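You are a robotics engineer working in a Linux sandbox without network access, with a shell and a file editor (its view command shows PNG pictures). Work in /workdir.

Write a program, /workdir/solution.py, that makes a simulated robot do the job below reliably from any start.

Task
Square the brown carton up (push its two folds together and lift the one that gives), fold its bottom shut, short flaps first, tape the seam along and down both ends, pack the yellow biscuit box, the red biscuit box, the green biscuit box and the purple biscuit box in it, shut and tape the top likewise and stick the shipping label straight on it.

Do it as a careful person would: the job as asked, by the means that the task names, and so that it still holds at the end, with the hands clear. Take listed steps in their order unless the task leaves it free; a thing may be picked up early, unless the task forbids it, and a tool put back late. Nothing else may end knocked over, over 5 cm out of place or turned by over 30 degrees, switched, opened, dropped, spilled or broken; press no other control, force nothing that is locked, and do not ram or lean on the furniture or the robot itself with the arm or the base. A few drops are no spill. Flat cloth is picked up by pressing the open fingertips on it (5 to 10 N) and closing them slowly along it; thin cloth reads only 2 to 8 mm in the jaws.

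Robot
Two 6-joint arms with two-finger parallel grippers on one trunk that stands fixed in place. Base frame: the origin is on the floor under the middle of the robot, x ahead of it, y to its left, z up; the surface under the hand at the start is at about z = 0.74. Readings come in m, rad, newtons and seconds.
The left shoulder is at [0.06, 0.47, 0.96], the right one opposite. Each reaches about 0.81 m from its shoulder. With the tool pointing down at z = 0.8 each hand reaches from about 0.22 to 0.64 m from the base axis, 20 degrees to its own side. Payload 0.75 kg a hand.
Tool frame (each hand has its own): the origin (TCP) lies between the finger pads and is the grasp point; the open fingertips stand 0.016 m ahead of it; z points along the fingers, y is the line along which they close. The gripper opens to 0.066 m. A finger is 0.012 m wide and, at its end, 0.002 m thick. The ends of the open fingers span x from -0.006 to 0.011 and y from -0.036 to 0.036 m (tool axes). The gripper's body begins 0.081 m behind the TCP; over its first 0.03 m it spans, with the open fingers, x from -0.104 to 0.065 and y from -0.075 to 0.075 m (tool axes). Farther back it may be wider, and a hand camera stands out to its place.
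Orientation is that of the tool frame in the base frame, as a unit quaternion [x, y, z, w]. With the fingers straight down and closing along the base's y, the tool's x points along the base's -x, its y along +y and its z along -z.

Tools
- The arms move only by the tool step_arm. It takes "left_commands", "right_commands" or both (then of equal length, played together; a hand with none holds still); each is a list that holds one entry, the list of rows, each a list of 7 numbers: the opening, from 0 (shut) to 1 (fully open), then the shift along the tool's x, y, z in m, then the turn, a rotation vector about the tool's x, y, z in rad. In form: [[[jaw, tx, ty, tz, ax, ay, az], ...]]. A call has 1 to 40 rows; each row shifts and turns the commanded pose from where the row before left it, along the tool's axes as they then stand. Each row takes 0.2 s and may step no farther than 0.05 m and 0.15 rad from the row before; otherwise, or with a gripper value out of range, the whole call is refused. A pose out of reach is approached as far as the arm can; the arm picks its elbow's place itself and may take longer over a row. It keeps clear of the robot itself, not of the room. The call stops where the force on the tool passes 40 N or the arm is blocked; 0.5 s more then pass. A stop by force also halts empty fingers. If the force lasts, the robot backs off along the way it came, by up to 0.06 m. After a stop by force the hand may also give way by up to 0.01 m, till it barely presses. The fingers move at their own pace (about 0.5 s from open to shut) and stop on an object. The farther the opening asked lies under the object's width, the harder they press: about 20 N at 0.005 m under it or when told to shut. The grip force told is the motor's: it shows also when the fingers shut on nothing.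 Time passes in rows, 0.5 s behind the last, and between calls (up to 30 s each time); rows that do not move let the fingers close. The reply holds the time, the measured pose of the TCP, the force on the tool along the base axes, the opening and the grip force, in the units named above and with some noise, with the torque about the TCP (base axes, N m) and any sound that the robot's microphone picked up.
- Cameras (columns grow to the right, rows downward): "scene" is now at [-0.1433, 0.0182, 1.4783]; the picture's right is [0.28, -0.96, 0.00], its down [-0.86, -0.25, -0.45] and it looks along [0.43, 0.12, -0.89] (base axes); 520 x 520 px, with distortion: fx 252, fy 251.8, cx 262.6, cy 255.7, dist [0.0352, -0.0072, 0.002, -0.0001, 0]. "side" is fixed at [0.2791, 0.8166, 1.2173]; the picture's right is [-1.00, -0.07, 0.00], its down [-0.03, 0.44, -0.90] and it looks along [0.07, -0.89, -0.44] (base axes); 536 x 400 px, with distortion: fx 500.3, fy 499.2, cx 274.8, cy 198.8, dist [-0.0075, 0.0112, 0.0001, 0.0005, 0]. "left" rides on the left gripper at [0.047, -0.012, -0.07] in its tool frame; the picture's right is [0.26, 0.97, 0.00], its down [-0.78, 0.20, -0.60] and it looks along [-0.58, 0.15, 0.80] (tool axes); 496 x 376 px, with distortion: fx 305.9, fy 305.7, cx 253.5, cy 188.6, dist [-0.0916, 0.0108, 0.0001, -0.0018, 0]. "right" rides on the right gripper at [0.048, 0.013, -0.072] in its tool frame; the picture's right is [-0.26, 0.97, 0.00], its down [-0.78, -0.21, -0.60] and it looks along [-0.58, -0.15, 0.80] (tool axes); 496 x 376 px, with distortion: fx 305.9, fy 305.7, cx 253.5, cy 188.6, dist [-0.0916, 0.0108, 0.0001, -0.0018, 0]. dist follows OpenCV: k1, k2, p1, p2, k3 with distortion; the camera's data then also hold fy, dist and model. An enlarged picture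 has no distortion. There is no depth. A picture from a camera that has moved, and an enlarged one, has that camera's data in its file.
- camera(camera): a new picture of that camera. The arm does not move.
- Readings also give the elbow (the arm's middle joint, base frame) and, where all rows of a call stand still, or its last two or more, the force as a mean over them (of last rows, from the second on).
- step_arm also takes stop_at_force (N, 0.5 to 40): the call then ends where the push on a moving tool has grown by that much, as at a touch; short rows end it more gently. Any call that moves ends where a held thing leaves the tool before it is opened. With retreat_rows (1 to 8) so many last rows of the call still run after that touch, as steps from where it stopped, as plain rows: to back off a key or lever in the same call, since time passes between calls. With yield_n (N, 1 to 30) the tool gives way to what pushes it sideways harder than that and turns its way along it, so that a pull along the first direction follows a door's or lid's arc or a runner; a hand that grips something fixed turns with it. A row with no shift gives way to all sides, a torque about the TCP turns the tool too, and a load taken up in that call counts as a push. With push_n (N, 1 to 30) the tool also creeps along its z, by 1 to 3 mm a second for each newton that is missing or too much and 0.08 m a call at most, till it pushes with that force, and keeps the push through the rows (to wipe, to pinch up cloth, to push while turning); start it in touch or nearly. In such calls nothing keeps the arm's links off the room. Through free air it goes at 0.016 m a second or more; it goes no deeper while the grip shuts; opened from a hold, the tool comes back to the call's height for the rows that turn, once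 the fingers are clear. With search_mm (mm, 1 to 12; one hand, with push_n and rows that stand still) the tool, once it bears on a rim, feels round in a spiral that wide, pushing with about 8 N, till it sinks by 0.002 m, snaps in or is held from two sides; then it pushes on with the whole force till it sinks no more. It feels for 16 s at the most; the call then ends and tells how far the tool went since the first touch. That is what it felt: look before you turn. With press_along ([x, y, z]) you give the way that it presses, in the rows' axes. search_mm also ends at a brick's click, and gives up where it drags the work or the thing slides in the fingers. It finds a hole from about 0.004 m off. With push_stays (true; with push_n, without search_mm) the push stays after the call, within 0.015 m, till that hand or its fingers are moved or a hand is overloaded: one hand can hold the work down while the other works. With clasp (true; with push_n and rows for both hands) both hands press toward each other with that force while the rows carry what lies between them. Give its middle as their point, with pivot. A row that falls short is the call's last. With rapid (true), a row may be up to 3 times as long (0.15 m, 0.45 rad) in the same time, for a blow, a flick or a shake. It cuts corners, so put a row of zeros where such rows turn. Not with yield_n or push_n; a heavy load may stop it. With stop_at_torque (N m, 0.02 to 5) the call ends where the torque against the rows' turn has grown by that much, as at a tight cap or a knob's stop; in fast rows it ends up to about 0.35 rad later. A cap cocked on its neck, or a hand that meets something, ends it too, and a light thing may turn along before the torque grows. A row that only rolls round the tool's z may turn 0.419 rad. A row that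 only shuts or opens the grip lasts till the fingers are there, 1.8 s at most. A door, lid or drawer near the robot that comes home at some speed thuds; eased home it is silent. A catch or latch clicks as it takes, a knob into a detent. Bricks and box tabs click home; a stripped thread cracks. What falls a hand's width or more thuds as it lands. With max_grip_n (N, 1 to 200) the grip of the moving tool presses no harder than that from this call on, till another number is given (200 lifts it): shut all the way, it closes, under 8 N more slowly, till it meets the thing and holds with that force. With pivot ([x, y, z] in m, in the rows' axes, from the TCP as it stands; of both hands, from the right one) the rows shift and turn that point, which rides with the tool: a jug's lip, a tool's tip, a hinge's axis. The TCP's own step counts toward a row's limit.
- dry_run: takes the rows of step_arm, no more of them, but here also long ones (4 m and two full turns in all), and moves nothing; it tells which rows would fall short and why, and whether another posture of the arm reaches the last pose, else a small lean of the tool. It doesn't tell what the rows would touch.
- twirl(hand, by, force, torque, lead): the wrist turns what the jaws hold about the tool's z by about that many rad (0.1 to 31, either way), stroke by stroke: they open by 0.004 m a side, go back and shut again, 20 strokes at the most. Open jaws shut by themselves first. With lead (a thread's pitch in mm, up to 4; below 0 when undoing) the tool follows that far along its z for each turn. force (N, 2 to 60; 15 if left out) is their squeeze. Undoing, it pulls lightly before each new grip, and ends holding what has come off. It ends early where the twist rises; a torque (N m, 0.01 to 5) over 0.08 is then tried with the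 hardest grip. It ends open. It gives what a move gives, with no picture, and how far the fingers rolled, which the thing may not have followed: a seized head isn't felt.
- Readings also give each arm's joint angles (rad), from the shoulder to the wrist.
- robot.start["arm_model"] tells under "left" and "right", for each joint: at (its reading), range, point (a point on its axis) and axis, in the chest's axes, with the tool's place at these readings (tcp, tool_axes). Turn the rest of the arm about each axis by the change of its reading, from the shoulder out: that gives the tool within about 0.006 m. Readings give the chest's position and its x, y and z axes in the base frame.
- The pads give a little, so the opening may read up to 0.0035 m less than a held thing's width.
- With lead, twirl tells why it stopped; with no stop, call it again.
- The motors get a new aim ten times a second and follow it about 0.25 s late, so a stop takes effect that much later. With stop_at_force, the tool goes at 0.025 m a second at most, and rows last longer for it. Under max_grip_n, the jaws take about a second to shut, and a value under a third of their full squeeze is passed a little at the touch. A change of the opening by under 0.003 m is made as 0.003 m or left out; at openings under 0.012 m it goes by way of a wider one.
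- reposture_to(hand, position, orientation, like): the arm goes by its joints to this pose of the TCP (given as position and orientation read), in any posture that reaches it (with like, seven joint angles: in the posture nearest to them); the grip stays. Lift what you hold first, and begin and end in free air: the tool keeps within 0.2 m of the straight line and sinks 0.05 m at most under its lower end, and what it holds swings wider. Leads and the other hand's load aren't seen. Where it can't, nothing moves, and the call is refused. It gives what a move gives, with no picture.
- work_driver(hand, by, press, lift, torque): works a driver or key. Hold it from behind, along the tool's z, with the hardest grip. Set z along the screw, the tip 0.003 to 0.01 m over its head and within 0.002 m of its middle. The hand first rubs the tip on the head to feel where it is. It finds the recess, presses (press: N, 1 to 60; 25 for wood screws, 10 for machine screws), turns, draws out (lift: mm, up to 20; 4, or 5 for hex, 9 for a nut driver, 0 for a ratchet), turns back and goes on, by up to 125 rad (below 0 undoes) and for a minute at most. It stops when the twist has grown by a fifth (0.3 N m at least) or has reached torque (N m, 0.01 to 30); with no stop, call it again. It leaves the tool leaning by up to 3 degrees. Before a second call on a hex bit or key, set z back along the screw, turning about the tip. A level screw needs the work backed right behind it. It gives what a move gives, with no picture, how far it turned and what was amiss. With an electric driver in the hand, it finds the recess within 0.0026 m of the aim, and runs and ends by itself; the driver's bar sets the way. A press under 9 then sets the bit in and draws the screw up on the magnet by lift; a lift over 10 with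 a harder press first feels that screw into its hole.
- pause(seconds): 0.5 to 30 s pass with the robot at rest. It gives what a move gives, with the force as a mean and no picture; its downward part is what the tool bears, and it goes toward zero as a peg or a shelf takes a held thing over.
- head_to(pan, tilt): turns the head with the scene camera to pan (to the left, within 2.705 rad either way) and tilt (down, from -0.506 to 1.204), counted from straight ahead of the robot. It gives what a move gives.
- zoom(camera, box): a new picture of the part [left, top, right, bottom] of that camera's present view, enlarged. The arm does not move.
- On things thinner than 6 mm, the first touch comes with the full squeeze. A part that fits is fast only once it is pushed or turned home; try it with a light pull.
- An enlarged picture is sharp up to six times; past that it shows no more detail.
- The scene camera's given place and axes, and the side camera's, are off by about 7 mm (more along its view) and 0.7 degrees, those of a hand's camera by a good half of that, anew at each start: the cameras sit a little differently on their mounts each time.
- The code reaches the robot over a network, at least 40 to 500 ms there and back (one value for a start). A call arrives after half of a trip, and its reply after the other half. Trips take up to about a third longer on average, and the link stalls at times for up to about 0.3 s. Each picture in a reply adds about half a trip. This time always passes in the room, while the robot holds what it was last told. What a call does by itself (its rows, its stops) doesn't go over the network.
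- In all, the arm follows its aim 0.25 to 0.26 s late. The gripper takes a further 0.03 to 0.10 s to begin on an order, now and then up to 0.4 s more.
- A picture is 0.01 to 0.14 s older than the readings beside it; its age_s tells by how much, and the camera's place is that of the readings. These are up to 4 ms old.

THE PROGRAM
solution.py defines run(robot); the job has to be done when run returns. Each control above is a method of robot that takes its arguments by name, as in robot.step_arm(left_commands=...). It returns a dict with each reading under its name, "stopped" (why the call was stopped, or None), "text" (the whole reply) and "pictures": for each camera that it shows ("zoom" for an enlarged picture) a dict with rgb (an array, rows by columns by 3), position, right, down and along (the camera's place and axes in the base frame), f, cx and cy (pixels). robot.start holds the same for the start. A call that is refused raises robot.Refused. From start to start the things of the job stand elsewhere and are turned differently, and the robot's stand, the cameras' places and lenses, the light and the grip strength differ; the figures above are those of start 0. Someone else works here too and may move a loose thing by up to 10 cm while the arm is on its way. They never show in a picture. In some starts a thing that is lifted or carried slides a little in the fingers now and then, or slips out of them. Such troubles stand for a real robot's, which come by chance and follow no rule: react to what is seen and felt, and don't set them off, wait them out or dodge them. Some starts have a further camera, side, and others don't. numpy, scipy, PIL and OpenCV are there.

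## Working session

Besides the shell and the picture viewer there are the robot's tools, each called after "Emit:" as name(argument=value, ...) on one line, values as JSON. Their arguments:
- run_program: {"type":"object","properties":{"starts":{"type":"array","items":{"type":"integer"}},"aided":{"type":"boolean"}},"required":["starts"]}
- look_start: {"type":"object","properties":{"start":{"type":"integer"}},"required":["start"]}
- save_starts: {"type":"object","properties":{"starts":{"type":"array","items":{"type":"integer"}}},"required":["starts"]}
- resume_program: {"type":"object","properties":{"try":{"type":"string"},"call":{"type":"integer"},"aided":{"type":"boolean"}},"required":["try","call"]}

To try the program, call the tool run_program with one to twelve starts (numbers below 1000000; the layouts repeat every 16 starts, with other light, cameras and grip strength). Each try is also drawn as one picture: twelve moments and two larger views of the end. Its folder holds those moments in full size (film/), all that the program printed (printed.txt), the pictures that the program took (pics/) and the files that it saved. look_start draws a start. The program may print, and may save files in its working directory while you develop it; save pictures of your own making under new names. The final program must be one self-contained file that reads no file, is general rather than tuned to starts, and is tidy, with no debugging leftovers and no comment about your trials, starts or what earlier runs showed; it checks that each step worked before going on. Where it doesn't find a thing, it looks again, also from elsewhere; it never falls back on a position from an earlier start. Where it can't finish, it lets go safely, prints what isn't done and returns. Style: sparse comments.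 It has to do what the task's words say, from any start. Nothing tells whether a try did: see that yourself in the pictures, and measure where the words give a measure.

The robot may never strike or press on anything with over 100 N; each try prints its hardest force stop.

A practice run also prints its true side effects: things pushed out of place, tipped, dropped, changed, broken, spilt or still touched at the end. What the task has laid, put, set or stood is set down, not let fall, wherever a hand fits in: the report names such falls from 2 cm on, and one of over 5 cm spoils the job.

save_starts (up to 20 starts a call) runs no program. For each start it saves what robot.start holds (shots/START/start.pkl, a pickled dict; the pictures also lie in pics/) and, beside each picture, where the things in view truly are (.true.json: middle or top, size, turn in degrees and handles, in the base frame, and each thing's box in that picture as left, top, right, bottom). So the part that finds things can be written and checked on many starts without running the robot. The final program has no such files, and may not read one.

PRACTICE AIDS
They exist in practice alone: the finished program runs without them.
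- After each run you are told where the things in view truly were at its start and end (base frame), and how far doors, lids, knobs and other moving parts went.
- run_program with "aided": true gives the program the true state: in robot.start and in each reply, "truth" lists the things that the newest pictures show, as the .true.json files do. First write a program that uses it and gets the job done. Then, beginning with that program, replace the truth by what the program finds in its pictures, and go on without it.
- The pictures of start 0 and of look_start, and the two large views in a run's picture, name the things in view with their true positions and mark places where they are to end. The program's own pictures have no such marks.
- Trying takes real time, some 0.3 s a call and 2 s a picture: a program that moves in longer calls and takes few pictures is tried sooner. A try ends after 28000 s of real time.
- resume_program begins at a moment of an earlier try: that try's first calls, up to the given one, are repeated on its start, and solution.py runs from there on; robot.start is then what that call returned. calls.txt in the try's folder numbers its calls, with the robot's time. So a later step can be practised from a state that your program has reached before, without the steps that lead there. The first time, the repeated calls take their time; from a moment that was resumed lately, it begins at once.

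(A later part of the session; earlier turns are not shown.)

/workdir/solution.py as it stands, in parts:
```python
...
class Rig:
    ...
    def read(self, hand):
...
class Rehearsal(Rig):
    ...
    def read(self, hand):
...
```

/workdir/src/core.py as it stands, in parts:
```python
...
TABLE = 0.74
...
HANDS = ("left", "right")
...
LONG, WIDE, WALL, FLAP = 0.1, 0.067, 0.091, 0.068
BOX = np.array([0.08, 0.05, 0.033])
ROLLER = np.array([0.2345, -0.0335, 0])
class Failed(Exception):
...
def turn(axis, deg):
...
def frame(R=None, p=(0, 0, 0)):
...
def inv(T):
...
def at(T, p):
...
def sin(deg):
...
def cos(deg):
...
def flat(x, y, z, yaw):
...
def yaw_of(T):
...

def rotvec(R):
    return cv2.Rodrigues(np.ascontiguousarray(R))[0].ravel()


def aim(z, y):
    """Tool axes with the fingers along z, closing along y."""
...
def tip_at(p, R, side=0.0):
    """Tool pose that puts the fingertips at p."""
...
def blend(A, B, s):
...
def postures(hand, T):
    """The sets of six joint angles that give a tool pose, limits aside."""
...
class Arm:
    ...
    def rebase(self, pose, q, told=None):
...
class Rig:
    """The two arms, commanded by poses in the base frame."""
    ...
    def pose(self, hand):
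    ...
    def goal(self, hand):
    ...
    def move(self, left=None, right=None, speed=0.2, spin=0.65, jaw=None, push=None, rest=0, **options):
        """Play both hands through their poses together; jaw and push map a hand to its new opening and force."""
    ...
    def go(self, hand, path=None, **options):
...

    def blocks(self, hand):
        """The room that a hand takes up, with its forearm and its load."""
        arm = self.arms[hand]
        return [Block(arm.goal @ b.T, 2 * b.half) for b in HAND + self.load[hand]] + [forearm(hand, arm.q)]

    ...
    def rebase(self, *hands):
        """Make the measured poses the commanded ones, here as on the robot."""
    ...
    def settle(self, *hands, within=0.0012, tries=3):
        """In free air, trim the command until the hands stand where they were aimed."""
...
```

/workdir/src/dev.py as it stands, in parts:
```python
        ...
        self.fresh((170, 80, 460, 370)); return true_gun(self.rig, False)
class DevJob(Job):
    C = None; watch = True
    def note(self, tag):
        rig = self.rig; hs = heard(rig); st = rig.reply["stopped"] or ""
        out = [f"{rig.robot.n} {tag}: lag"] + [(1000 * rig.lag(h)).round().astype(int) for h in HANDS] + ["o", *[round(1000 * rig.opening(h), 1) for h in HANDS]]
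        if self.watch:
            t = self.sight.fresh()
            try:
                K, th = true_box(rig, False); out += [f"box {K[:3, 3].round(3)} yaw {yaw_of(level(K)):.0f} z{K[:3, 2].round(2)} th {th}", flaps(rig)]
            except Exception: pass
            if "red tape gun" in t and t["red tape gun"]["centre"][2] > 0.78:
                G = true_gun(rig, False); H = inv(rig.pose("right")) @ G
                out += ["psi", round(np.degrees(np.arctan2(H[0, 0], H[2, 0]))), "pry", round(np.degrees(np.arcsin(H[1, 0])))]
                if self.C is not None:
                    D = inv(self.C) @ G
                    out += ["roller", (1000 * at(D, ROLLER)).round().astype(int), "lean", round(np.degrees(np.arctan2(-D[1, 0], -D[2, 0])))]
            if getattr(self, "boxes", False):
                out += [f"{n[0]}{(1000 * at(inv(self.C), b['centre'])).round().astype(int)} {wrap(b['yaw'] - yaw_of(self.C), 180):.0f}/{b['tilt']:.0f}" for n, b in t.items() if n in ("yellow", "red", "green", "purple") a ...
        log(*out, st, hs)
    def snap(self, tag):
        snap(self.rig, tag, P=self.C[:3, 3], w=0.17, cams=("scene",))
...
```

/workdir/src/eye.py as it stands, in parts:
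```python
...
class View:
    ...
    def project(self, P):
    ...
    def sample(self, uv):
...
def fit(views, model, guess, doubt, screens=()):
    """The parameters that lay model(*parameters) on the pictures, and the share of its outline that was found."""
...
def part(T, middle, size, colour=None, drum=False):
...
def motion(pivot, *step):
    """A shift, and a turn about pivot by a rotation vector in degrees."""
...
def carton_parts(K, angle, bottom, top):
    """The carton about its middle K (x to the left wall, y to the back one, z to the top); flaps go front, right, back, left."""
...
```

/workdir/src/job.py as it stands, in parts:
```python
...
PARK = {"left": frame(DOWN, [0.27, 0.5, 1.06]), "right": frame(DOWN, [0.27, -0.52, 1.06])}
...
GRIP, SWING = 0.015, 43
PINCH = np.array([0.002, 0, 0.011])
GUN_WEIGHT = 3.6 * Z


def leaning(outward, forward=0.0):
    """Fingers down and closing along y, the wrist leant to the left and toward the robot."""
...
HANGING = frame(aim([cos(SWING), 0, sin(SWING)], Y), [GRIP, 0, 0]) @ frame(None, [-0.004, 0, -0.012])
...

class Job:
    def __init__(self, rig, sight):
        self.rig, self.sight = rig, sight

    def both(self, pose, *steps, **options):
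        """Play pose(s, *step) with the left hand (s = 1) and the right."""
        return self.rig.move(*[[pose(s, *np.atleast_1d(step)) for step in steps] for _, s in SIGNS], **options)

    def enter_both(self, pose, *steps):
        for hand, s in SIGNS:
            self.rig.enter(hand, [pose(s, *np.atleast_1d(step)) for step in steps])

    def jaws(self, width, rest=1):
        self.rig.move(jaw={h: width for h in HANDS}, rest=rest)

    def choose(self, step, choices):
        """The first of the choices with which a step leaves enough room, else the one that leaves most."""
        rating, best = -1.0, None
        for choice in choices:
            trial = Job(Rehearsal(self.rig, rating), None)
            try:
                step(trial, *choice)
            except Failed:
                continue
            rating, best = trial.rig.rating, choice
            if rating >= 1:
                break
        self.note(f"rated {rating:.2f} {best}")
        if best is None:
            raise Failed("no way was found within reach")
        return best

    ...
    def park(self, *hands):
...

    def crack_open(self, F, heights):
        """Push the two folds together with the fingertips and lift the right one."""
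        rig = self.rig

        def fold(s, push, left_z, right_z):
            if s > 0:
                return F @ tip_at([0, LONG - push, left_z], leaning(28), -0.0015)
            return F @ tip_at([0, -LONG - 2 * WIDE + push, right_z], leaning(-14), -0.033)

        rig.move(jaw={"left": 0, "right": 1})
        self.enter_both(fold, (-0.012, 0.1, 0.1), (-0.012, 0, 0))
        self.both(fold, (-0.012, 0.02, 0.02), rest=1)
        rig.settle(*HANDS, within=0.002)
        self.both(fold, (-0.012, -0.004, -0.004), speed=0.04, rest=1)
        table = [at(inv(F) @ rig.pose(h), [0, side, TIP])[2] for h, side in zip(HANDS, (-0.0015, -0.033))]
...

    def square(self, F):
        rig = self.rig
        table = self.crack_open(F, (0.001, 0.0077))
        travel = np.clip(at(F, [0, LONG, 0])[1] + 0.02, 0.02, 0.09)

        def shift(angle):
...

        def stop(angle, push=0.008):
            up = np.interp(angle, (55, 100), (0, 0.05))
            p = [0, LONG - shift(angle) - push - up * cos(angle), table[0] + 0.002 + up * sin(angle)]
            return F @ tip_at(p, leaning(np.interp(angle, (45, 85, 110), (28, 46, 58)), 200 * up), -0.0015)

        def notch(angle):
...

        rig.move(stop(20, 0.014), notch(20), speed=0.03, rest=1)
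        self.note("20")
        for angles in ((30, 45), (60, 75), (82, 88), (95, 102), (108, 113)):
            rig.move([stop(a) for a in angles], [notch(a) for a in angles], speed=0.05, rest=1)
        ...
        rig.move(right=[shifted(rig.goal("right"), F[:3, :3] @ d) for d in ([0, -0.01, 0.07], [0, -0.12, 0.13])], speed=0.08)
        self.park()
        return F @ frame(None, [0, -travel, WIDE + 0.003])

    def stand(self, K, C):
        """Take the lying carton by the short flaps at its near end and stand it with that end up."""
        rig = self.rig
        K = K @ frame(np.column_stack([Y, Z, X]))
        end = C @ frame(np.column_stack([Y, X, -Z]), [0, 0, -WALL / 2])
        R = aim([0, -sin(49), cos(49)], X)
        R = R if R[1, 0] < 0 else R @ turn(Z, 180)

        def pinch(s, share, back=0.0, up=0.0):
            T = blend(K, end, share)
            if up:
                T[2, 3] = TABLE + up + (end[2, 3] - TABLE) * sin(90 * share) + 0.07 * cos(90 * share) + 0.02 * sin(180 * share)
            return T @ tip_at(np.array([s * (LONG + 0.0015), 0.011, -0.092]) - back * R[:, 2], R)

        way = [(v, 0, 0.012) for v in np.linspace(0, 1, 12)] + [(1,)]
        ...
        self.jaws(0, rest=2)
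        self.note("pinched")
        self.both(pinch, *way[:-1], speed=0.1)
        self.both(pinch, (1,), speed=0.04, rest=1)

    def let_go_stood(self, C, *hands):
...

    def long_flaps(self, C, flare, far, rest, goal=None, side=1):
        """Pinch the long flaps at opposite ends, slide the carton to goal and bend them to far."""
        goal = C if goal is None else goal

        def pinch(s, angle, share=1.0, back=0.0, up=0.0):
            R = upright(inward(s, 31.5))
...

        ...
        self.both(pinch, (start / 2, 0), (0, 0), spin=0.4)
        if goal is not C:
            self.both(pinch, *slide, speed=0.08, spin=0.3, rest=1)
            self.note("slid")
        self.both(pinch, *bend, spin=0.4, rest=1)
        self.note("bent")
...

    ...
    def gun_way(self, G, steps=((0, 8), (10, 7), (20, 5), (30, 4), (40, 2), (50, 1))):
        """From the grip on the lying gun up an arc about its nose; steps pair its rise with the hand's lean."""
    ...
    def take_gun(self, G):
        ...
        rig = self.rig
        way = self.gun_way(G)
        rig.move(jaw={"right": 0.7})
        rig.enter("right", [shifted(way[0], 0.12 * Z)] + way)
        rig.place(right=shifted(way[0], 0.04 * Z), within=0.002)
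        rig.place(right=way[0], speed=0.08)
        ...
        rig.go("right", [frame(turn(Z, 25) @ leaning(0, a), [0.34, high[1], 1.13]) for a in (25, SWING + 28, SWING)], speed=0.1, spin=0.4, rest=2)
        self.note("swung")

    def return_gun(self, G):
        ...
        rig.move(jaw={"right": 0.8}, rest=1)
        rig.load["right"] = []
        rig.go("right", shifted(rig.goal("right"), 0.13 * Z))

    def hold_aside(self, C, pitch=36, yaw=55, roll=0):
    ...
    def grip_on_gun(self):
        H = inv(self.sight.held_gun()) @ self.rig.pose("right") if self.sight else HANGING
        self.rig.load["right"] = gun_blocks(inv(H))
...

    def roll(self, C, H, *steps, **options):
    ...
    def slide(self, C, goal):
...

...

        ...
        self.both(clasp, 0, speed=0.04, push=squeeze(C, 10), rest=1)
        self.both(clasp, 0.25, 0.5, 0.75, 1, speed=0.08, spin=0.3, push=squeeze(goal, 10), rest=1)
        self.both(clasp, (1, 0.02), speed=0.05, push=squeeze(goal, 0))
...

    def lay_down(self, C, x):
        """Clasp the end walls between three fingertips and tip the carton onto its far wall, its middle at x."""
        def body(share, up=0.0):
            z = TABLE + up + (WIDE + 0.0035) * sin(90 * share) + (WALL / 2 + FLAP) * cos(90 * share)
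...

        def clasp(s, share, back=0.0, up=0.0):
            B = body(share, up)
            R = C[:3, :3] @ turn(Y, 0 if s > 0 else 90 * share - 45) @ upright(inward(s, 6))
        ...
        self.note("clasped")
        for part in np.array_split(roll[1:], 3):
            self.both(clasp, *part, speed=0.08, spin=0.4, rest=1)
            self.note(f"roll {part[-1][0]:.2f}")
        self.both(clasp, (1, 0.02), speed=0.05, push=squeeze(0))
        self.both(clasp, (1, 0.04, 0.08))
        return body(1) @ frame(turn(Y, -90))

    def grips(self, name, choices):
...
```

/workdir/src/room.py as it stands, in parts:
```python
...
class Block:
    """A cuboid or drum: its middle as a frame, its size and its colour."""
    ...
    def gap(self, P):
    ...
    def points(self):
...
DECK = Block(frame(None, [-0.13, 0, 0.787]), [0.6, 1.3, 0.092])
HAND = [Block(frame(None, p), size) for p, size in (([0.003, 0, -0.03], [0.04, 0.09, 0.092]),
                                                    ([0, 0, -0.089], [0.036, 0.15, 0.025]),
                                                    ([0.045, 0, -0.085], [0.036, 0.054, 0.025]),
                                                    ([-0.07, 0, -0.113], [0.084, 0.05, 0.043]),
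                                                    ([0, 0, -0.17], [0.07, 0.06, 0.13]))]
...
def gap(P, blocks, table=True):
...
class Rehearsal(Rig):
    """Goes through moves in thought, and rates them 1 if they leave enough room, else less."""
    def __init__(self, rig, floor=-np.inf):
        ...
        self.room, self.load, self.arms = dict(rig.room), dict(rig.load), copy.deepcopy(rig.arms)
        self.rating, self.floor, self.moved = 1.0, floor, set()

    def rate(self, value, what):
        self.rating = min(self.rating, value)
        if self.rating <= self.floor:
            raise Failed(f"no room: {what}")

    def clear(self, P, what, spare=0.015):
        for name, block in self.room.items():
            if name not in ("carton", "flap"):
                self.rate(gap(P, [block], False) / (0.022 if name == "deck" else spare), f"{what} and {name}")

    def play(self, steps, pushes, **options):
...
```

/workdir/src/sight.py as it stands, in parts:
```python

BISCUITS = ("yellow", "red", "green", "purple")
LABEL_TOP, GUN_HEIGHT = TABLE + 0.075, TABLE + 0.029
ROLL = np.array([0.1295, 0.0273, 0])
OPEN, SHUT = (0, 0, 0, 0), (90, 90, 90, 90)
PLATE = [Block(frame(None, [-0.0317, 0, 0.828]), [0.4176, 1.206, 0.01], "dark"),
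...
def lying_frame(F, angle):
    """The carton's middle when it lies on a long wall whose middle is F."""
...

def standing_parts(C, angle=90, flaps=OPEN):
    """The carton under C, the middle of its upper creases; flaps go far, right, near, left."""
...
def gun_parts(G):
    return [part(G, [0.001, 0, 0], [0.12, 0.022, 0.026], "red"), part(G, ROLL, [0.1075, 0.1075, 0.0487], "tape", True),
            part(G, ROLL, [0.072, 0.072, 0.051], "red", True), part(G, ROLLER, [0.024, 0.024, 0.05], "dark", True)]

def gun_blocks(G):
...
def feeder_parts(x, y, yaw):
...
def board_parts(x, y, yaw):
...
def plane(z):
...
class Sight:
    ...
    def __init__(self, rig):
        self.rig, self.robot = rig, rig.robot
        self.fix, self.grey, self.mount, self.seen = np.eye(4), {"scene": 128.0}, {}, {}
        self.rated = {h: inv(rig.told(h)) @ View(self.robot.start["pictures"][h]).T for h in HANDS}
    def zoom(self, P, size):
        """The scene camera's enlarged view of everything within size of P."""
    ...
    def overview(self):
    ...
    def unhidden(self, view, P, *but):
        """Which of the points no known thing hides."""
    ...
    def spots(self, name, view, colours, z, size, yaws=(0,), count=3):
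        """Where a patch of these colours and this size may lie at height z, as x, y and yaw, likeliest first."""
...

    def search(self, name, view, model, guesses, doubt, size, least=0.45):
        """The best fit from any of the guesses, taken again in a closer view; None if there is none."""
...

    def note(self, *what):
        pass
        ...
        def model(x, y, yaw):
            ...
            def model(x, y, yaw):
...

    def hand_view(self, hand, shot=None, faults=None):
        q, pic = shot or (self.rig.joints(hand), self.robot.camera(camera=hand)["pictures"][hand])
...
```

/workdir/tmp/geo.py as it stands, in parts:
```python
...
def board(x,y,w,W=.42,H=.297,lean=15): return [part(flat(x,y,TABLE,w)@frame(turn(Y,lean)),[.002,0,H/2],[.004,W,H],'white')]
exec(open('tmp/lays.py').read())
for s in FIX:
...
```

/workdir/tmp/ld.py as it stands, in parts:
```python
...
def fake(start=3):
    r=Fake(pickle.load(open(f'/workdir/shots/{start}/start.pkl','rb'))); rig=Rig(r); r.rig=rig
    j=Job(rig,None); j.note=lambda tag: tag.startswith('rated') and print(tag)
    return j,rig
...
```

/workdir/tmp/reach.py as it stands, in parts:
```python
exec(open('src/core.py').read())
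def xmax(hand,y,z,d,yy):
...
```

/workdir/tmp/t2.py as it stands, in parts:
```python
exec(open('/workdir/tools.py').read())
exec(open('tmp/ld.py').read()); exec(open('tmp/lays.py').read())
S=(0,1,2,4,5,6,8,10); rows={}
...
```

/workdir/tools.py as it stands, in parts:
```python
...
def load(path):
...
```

View /workdir/tmp/m.png

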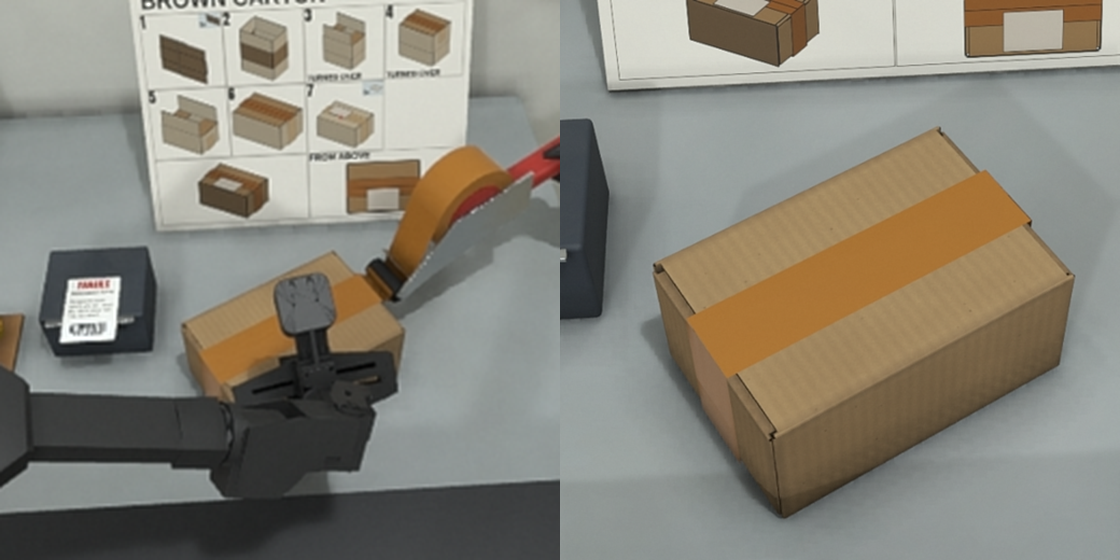

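```bash
cd /workdir && cp src/job.py tmp/job_v1.py && python3 - <<'E'
s=open('src/sight.py').read()
a=s.index('    def search(self'); b=s.index('    def hand_view(')
new='''    def find(self, name, model, guess, doubt, size, elsewhere, least=0.45):
        """The parameters of a thing's model: near guess, else near the guesses that elsewhere makes of an overview."""
        def look(guess, doubt):
            middle = np.mean([b.T[:3, 3] for b in model(*guess)], 0)
            x, share = fit([self.zoom(middle, size)], model, guess, doubt, screens)
            self.note(name, x, share)
            return x if share >= least else None

        screens = self.screens(name)
        x = None if guess is None else look(guess, doubt)
        if x is None:
            view = self.overview()
            x, share = max((fit([view], model, guess, doubt, screens) for guess in elsewhere(view)), key=lambda r: r[1])
            x = look(x, np.multiply(doubt, 0.5)) if share > 0.7 * least else None
        if x is None:
            raise Failed(f"the {name} was not found")
        self.seen[name], self.last[name] = model(*x), x
        return x

    def note(self, *what):
        pass

    def carton(self, model, guess, doubt, z, elsewhere=None):
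        def around(_):
            return [[guess[0] + dx, guess[1] + dy, guess[2] + yaw, *guess[3:]]
                    for dx in np.linspace(-0.08, 0.08, 5) for dy in np.linspace(-0.08, 0.08, 5) for yaw in (-12, 0, 12)]

        x = self.find("carton", model, guess, doubt, 0.22, elsewhere or around)
        T = flat(*x[:2], z, x[2])
        P = at(inv(T), np.vstack([b.points() for b in self.seen["carton"]]))
        self.rig.room["carton"] = part(T, (P.min(0) + P.max(0)) / 2, np.ptp(P, axis=0))
        return T, x[3:]

    def flat_carton(self, F=None):
        def elsewhere(view):
            return [(x - WIDE * sin(yaw), y + WIDE * cos(yaw), yaw)
                    for x, y, yaw in self.spots("carton", view, ["card"], TABLE + 0.008, (0.227, 0.334), range(-60, 61, 4), 2)]

        return self.carton(lambda x, y, yaw: lying_parts(x, y, yaw, 2), None if F is None else place_of(F), (0.008, 0.008, 3), TABLE, elsewhere)[0]

    def lying(self, F, angle, bottom=OPEN, doubt=10):
        """The lying carton: the middle of its lower wall, and the angle of its end walls."""
        F, (angle,) = self.carton(lambda *p: lying_parts(*p, bottom), [*place_of(F), angle], (0.012, 0.012, 4, doubt), TABLE)
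        return F, angle

    def standing(self, C, flaps, doubt=8):
        """The standing carton: the middle of its upper creases, and how far its upper flaps are folded."""
        C, x = self.carton(lambda x, y, yaw, angle, *flaps: standing_parts(flat(x, y, C[2, 3], yaw), angle, flaps),
                           [*place_of(C), 90, *flaps], [0.012, 0.012, 4, 2] + [doubt] * 4, C[2, 3])
        return C, x[1:]

    def biscuit(self, name):
        """A biscuit box on the table as a block, whichever face it rests on."""
        def elsewhere(view):
            places = self.spots(name, view, [name], TABLE + 0.02, (0.085, 0.055), range(0, 180, 15), 2)
            return [(x, y, yaw + more) for x, y, yaw in places for more in (0, -30, 30, 90)]

        for size, least in ((BOX, 0.62), (BOX[[0, 2, 1]], 0.62), (BOX[[1, 2, 0]], 0.62), (BOX, 0.4)):
            guess = place_of(self.rig.room[name].T) if name in self.rig.room else None
            try:
                self.find(name, lambda x, y, yaw: [Block(flat(x, y, TABLE + size[2] / 2, yaw), size, name)],
                          guess, (0.008, 0.008, 12), 0.11, elsewhere, least)
            except Failed:
                continue
            self.rig.room[name] = self.seen[name][0]
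            return self.seen[name][0]
        raise Failed(f"the {name} box was not found")

    def gun(self):
        def lying(x, y, yaw):
            return flat(x, y, GUN_HEIGHT, yaw) @ frame(None, -ROLL)

        def elsewhere(view):
            places = self.spots("gun", view, ["tape", "red"], GUN_HEIGHT + 0.01, (0.1, 0.1), count=2)
            return [(x, y, yaw) for x, y, _ in places for yaw in range(-60, 61, 20)]

        G = lying(*self.find("gun", lambda *p: gun_parts(lying(*p)), self.last.get("gun"), (0.01, 0.01, 8), 0.2, elsewhere))
        self.rig.room.update(zip(GUN_PIECES, gun_blocks(G)))
        return G

    def held_gun(self, grip):
        """The tool's pose in the frame of the gun that it holds, starting from the last such pose."""
        tool = self.rig.pose("right")

        def gun(swing, pry, twist, x, y, z):
            return tool @ motion(PINCH, 0, 0, 0, 0, swing, 0) @ motion(PINCH, 0, 0, 0, pry, 0, twist) @ inv(grip) @ frame(None, [x, y, z])

        view = self.zoom(at(tool @ inv(grip), [0.11, 0, 0]), 0.2)
        screens = [b for b in self.screens("gun") if not np.allclose(b.T, tool @ HAND[0].T)]
        x, share = fit([view], lambda *p: gun_parts(gun(*p)), [0] * 6, [8, 3, 3, 0.005, 0.0015, 0.0015], screens)
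        self.note("held", x, share)
        return inv(gun(*x)) @ tool if share > 0.3 else grip

    def label(self):
        def elsewhere(view):
            return self.spots("feeder", view, ["white"], LABEL_TOP, (0.09, 0.06), range(-45, 46, 5), 4)

        self.find("feeder", feeder_parts, self.last.get("feeder"), (0.006, 0.006, 5), 0.12, elsewhere)
        self.rig.room.update(zip(("label", "feeder"), self.seen["feeder"]))
        return self.rig.room["label"].T

    def surroundings(self):
        """Enter the instruction board and the things of other jobs in the room."""
        def elsewhere(_):
            return [(x, y, 0) for x in (0.61, 0.67) for y in np.linspace(-0.25, 0.15, 5)]

        self.find("board", board_parts, None, (0.02, 0.03, 3), 0.3, elsewhere, 0.3)
        self.rig.room["board"] = part(self.seen["board"][0].T, [0.01, 0, 0], [0.024, 0.42, 0.31])
        view, P = self.overview(), plane(TABLE)
        coloured = (np.ptp(view.sample(view.project(P)), axis=2) > 0.2) & self.unhidden(view, P)
        other = cv2.erode(coloured.astype(np.uint8), np.ones((3, 3))) > 0
        edge = P[other & (P[..., 1] > 0.1) & (P[..., 0] < 0.55), 1].min(initial=0.6) - 0.006
        self.rig.room["low things"] = Block(flat(0.38, edge + 0.3, TABLE + 0.015, 0), [0.4, 0.6, 0.03])
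        self.rig.room["tall things"] = Block(flat(0.5, edge + 0.5, TABLE + 0.07, 0), [0.6, 0.6, 0.14])

'''
s=s[:a]+new+s[b:]
s=s.replace('self.fix, self.grey, self.mount, self.seen = np.eye(4), {"scene": 128.0}, {}, {}','self.fix, self.grey, self.mount, self.seen, self.last = np.eye(4), {}, {}, {}, {}')
s=s.replace('OPEN, SHUT =','PINCH = np.array([0.002, 0, 0.011])\nGUN_PIECES = ("gun handle", "gun roll", "gun nose")\nOPEN, SHUT =')
s=s.replace('def standing_parts','''def lying_parts(x, y, yaw, angle, bottom=OPEN):
    """The lying carton; its bottom, once shut, faces away from the robot."""
    return carton_parts(lying_frame(flat(x, y, TABLE, yaw), angle), angle, OPEN, bottom)


def standing_parts''')
s=s.replace('''part(G, ROLLER, [0.024, 0.024, 0.05], "dark", True)]''','''part(G, ROLLER, [0.024, 0.024, 0.05], "dark", True),
            part(G, [0.145, -0.012, -0.0275], [0.2, 0.07, 0.003])]''')
s=s.replace('BISCUITS = ("yellow", "red", "green", "purple")\n','')
open('src/sight.py','w').write(s)
c=open('src/core.py').read()
c=c.replace('def rotvec(R)','def place_of(T):\n    return [*T[:2, 3], yaw_of(T)]\n\n\ndef rotvec(R)').replace('BOX = np','BISCUITS = ("yellow", "red", "green", "purple")\nBOX = np')
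c=c.replace('''    def blocks(self, hand):''','''    def fits(self, block):
        """Announce where the carton is about to be."""
        self.room["carton"] = block

    def blocks(self, hand):''')
open('src/core.py','w').write(c)
r=open('src/room.py').read()
r=r.replace('''        self.rating, self.floor, self.moved = 1.0, floor, set()
''','''        self.rating, self.floor, self.moved = 1.0, floor, set()
        self.in_the_way, self.swept = set(), [np.zeros((0, 3))]
''').replace('''        for name, block in self.room.items():
            if name not in ("carton", "flap"):
                self.rate(gap(P, [block], False) / (0.022 if name == "deck" else spare), f"{what} and {name}")
''','''        self.swept.append(P[P[:, 2] < TABLE + 0.05])
        middle = P.mean(0)[None]
        reach = np.linalg.norm(P - middle, axis=1).max() + 0.025
        for name, block in self.room.items():
            if name != "carton" and block.gap(middle) < reach:
                rating = block.gap(P) / (0.022 if name == "deck" else spare)
                if name not in BISCUITS:
                    self.rate(rating, f"{what} and {name}")
                elif rating < 0.7:
                    self.in_the_way.add(name)

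    def fits(self, block):
        self.clear(block.points(), "carton", 0.012)
''')
open('src/room.py','w').write(r)

j=open('src/job.py').read()
def rep(a,b):
    global j
    assert j.count(a)==1,(j.count(a),a)
    j=j.replace(a,b)
def cut(a,b,new=''):
    global j
    i=j.index(a); k=j.index(b,i) if b else len(j); j=j[:i]+new+j[k:]
rep('PINCH = np.array([0.002, 0, 0.011])\n','UPSIDE_DOWN, RIGHT_WAY_UP = TABLE + WALL + FLAP, TABLE + WALL + 0.0015\n')
rep('\n\n\n\nclass Job:\n','''


def body(C, flaps=0.0):
    """The standing carton as a block, with this much of its flaps above C."""
    return part(C, [0, 0, (TABLE - C[2, 3] + flaps) / 2], [2 * WIDE + 0.006, 2 * LONG + 0.006, C[2, 3] - TABLE + flaps])


class Moves:
    """The hands' movements; with a rehearsal for a rig and no sight, they are only thought through."""

''')
cut('    def choose(','    def note(')
rep('''    def crack_open(''','''    def drag(self, F, goal, x):
        """Press two fingertips on the flat carton and slide it to goal."""
        def finger(s, share, up=0.0):
            T = blend(F, goal, share)
            return tip_at(at(T, [x, 0.11 * s - WIDE, 0.009 + up]), T[:3, :3] @ leaning(6 * s, 6))

        self.jaws(0, rest=0)
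        self.enter_both(finger, (0, 0.07), 0, 0.5, 1, (1, 0.07))
        self.both(finger, (0, 0.015), rest=1)
        self.rig.settle(*HANDS, within=0.002)
        self.both(finger, 0, speed=0.04, push=dict.fromkeys(HANDS, -7 * Z), rest=1)
        for share in (0.5, 1):
            self.rig.fits(part(blend(F, goal, share), [0, -WIDE, 0.005], [0.227, 0.325, 0.01]))
        self.both(finger, 0.25, 0.5, 0.75, 1, speed=0.05, spin=0.25, rest=2)
        self.both(finger, (1, 0.015), speed=0.05, push=dict.fromkeys(HANDS, 0 * Z))
        self.both(finger, (1, 0.07))

    def crack_open(''')
rep('''    def crack_open(self, F, heights):''','''    def crack_open(self, F, heights, x=0.0, forward=0):''')
rep('tip_at([0, LONG - push, left_z], leaning(28), -0.0015)','tip_at([x, LONG - push, left_z], leaning(28, forward), -0.0015)')
rep('''    def square(self, F):
        rig = self.rig
        table = self.crack_open(F, (0.001, 0.0077))
        travel = np.clip(at(F, [0, LONG, 0])[1] + 0.02, 0.02, 0.09)
''','''    def square(self, F, travel, x, forward):
        """Open the carton, turn its end walls well past upright and let them spring back; it moves right by travel."""
        rig = self.rig
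        table = self.crack_open(F, (0.001, 0.0077), x, forward)
''')
rep("p = [0, LONG - shift(angle) - push","p = [x, LONG - shift(angle) - push")
rep("(28, 46, 58)), 200 * up)","(28, 46, 58)), max(forward, 200 * up))")
rep('''        rig.move(stop(20, 0.014), notch(20), speed=0.03, rest=1)
''','''        rig.move(stop(20, 0.014), notch(20), speed=0.03, rest=1)
        rig.fits(part(F, [0, -travel, 0.07], [0.227, 0.21, 0.14]))
''')
rep('''        self.park()
        return F @ frame(None, [0, -travel, WIDE + 0.003])
''','''        self.park()
        return F @ frame(None, [0, -travel, 0])
''')
rep('''    def stand(self, K, C):
        """Take the lying carton by the short flaps at its near end and stand it with that end up."""
        rig = self.rig
        K = K @ frame(np.column_stack([Y, Z, X]))
''','''    def stand(self, K, C, pitch=41):
        """Take the lying carton by the short flaps at its near end and stand it with that end up."""
        rig = self.rig
''')
rep("R = aim([0, -sin(49), cos(49)], X)","R = aim([0, -cos(pitch), sin(pitch)], X)")
rep('''        def pinch(s, share, back=0.0, up=0.0):
            T = blend(K, end, share)
            if up:
                T[2, 3] = TABLE + up + (end[2, 3] - TABLE) * sin(90 * share) + 0.07 * cos(90 * share) + 0.02 * sin(180 * share)
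            return T @ tip_at(np.array([s * (LONG + 0.0015), 0.011, -0.092]) - back * R[:, 2], R)
''','''        def carton(share, up):
            T = blend(K, end, share)
            if up:
                T[2, 3] = TABLE + up + (end[2, 3] - TABLE) * sin(90 * share) + 0.07 * cos(90 * share) + 0.02 * sin(180 * share)
            return T

        def pinch(s, share, back=0.0, up=0.0):
            return carton(share, up) @ tip_at(np.array([s * (LONG + 0.0015), 0.011, -0.092]) - back * R[:, 2], R)
''')
rep('''        self.both(pinch, *way[:-1], speed=0.1)
''','''        for share in np.linspace(0, 1, 6):
            rig.fits(part(carton(share, 0.012), [0, 0, (end[2, 3] - TABLE - 0.1135) / 2], [0.206, 0.14, end[2, 3] - TABLE + 0.1135]))
        self.both(pinch, *way[:-1], speed=0.1)
''')
rep('''        self.note("pinched")
        rig.go("right", bend, spin=0.4, rest=1)
''','''        self.note("pinched")
        rig.fits(part(C, [0.03, 0, 0.03], [0.2, 0.206, 0.07]))
        rig.go("right", bend, spin=0.4, rest=1)
''')
rep("def long_flaps(self, C, flare, far, rest, goal=None, side=1):","def long_flaps(self, C, flare, goal, side, far=86, rest=45):")
rep("        goal = C if goal is None else goal\n\n","")
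rep('''        if goal is not C:
            self.both(pinch, *slide, speed=0.08, spin=0.3, rest=1)
            self.note("slid")
''','''        for share in (0.5, 1):
            self.rig.fits(body(blend(C, goal, share), 0.05))
        self.both(pinch, *slide, speed=0.08, spin=0.3, rest=1)
        self.note("slid")
''')
rep('''        way = self.gun_way(G)
''','''        way = self.gun_way(G)
        for name in GUN_PIECES:
            rig.room.pop(name, None)
''')
rep('''        self.note("swung")
''','''        self.grip = HANGING
        self.note("swung")
''')
rep('''        rig.load["right"] = []
''','''        rig.load["right"] = []
        rig.room.update(zip(GUN_PIECES, gun_blocks(G)))
''')
rep("self.sight.held_gun()) @ self.rig.pose(\"right\") if","self.sight.held_gun(self.grip) if"); rep("H = inv(self.sight","H = self.sight")
rep('''        self.both(clasp, 0.25, 0.5,''','''        for share in (0.5, 1):
            self.rig.fits(body(blend(C, goal, share)))
        self.both(clasp, 0.25, 0.5,''')
rep('''        def body(share, up=0.0):''','''        def carton(share, up=0.0):''')
rep("B = body(share, up)","B = carton(share, up)")
rep('''        for part in np.array_split(roll[1:], 3):
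            self.both(clasp, *part, speed=0.08, spin=0.4, rest=1)
            self.note(f"roll {part[-1][0]:.2f}")
''','''        for share in (0.3, 0.6, 1):
            self.rig.fits(part(carton(share), [0, 0, -FLAP / 2], [0.14, 0.206, WALL + FLAP]))
        self.both(clasp, *roll[1:], speed=0.08, spin=0.4, rest=1)
        self.note("rolled")
''')
rep("        return body(1) @ frame(turn(Y, -90))\n","        return flat(x, C[1, 3], TABLE, yaw_of(C))\n")
open('src/job.py','w').write(j)
E
cat > tmp/p1.py <<'E'
exec(open('tmp/ld.py').read())
E
cat > tmp/lays.py <<'E'
import json,glob
GUNS={0:(.27,-.25),1:(.31,-.335),2:(.31,-.41),3:(.29,-.344),4:(.34,-.39),5:(.29,-.43),6:(.29,-.36),7:(.29,-.39),8:(.34,-.35),9:(.36,-.335),10:(.39,-.245),11:(.26,-.44),12:(.34,-.245),13:(.35,-.39),14:(.32,-.24),15:(.28,-.25)}
FEED={3:(.471,.2,0),9:(.58,.235,0),12:(.52,.30,0),15:(.53,.32,0)}
BOARD={0:.596,1:.617,2:.645,3:.62,4:.682,5:.628,6:.615,7:.62,8:.666,9:.69,10:.682,11:.65,12:.67,13:.68,14:.68,15:.63}
BY={0:.092,1:-.162,2:-.059,4:-.11,5:-.165,6:-.153,8:-.087,10:-.121}
EDGE={0:.406,1:.306,2:.254,4:.258,5:.206,6:.31,8:.306,10:.358}
FLAT={6:(.355,.0,-24),12:(.38,.097,0),14:(.35,.13,8)}
def layout(s):
    T={}
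    for f in glob.glob(f'/workdir/shots/{s}/pics/*.true.json'):
        for t in json.load(open(f))['things']: T[t['name']]=t
    boxes={n.split()[0]:flat(*t['centre'][:2],TABLE+.0165,t['yaw']) for n,t in T.items() if n.endswith('biscuit box')}
    f=T.get('label feeder'); f=(*f['centre'][:2],f['yaw']+90) if f else FEED[s]
    g=T.get('red tape gun'); G=flat(*g['handles'][0],g['yaw']) if g else flat(*GUNS[s],0.769,0)
    if s==0: G=flat(.402,-.207,.769,6.5)@frame(None,-ROLL)
    c=T.get('brown carton'); c=(*c['centre'][:2],c['yaw']+90) if c else FLAT[s]
    return dict(boxes=boxes,feeder=flat(*f[:2],.7775,f[2]),gun=G,board=BOARD[s],flat=flat(*c[:2],TABLE,c[2]),s=s)
def room_of(L):
    s=L['s']; lab=L['feeder']@frame(None,[-.038,0,0]); edge=EDGE.get(s,L['feeder'][1,3]+.105)
    r={'deck':DECK,'board':part(board_parts(L['board'],BY.get(s,-.1),0)[0].T,[.01,0,0],[.024,.42 if s in BY else .6,.31])}
    r.update(zip(('label','feeder'),feeder_parts(*place_of(lab)))); r.update(zip(GUN_PIECES,gun_blocks(L['gun'])))
    r["low things"] = Block(flat(0.38, edge + 0.3, TABLE + 0.015, 0), [0.4, 0.6, 0.03]); r["tall things"] = Block(flat(0.5, edge + 0.5, TABLE + 0.07, 0), [0.6, 0.6, 0.14])
    r.update({n:Block(B,[.08,.05,.033]) for n,B in L['boxes'].items()})
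    return r
E
sed -i 's/class DevJob(Job)/class DevJob(Moves)/' src/dev.py; sed -i 's/j=Job(rig,None)/j=Moves(rig,None)/' tmp/ld.py
cat > tmp/reh.py <<'E'
exec(open('tmp/ld.py').read()); exec(open('tmp/lays.py').read())
import time
Rig.enter=_enter
class R2(Rehearsal):
    def rate(s,v,what):
        if v<s.rating: s.what=what
        Rehearsal.rate(s,v,what)
_j,_rig=fake()
for h in HANDS: _rig.arms[h].rebase(PARK[h],postures(h,PARK[h])[0])
def reh(room,f,floor=-1):
    _rig.room=room; r=R2(_rig,floor); r.what=''; j=Moves(r,None)
    try: f(j)
    except Failed as e: return (min(r.rating,floor), str(e).replace('no room: ','')[:24],r)
    return r.rating,r.what,r
def short_(w): return w.replace('left','L').replace('right','R').replace(' hand','').replace(' and ','/').replace('the ','').replace(' cannot','!').replace(' ','').replace('gun','')[:12]
def table(room,f,xs,ys):
    for x in xs:
        print(f'{x:.2f}',*['%5.2f %-9s'%((lambda r:(r[0],short_(r[1])))(reh(room,lambda j:f(j,x,y)))) for y in ys])
def best(room,f,choices,floor=-1):
    out=(floor,'',None,None); why={}
    for n,c in enumerate(choices):
        r=reh(room,lambda j:f(j,*c),out[0])
        if r[0]>out[0]: out=(*r,c)
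        else: why[short_(r[1])]=why.get(short_(r[1]),0)+1
        if out[0]>=1: break
    return f"{out[0]:.2f} {short_(out[1])} {np.round(out[3],3).tolist() if out[3] is not None else why} #{n} {''.join(sorted(b[0] for b in out[2].in_the_way)) if out[2] else ''}",out
E
cat > tmp/p1.py <<'E'
exec(open('tmp/reh.py').read())
import itertools as it
for s in map(int,sys.argv[1:]):
    L=layout(s); room=room_of(L); F=L['flat']; t0=time.time()
    def f(j,x,dy,yaw,travel,px,fw):
        G=flat(x,F[1,3]+dy,TABLE,yaw); j.rig.fits(part(G,[0,-WIDE,.005],[.227,.325,.01])); T=j.square(G,travel,px,fw)
    ch=sorted(it.product((.335,.32,.35,.305),(0,-.015,.015,-.03,.03),(0,),(.06,.09,.03,.12),(0,-.025),(0,15)),key=lambda c:abs(c[0]-.335)+abs(c[1])+.3*abs(c[3]-np.clip(F[1,3]+.12,.02,.12))+.3*abs(c[4])+.001*c[5])
    print(s,np.round(place_of(F),3),best(room,f,ch[:150])[0],round(time.time()-t0),flush=True)
E
(python3 tmp/p1.py 0 1 2 3 4 5 6 7 > tmp/o1 2>&1 & python3 tmp/p1.py 8 9 10 11 12 13 14 15 > tmp/o2 2>&1; wait); cat tmp/o1 tmp/o2
```

```text
0 [  0.251   0.016 -12.   ] -0.83 carton/roll [0.335, 0.0, 0.0, 0.06, 0.0, 0.0] #149 pr 1
1 [ 0.295 -0.024 -8.   ] 0.19 L/label [0.335, 0.03, 0.0, 0.09, -0.025, 0.0] #149 g 2
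2 [  0.364  -0.065 -11.   ] 1.00  [0.335, 0.0, 0.0, 0.06, -0.025, 0.0] #2 r 0
3 [0.33  0.002 0.   ] 0.43 L/feeder [0.32, -0.03, 0.0, 0.12, -0.025, 0.0] #149  3
4 [ 0.38  -0.048  0.   ] 1.00  [0.335, 0.0, 0.0, 0.06, -0.025, 0.0] #2  0
5 [ 0.33  -0.098  0.   ] 0.64 R/roll [0.335, -0.015, 0.0, 0.03, 0.0, 15.0] #149 p 3
6 [  0.355   0.    -24.   ] 0.01 L/label [0.305, -0.015, 0.0, 0.12, -0.025, 0.0] #149  2
7 [ 0.325 -0.01  -7.   ] 1.00  [0.335, 0.0, 0.0, 0.12, -0.025, 0.0] #2  0
8 [ 0.3    0.022 12.   ] 1.00  [0.32, 0.0, 0.0, 0.12, -0.025, 0.0] #14 y 1
9 [ 0.333 -0.03  -2.   ] 1.00  [0.335, 0.015, 0.0, 0.09, 0.0, 0.0] #7  0
10 [ 0.335 -0.001  7.   ] 0.61 R/le [0.305, 0.0, 0.0, 0.12, 0.0, 0.0] #149  3
11 [  0.316  -0.116 -13.   ] 0.59 R/roll [0.305, -0.015, 0.0, 0.03, 0.0, 0.0] #149 py 3
12 [0.38  0.097 0.   ] 1.00  [0.335, 0.0, 0.0, 0.12, -0.025, 0.0] #1  0
13 [ 0.386 -0.029 -5.   ] 1.00  [0.335, 0.0, 0.0, 0.09, 0.0, 0.0] #0 y 0
14 [0.35 0.13 8.  ] 1.00  [0.335, 0.0, 0.0, 0.12, 0.0, 0.0] #0  0
15 [ 0.287  0.097 26.   ] 1.00  [0.32, 0.0, 0.0, 0.12, 0.0, 0.0] #7 py 1
```

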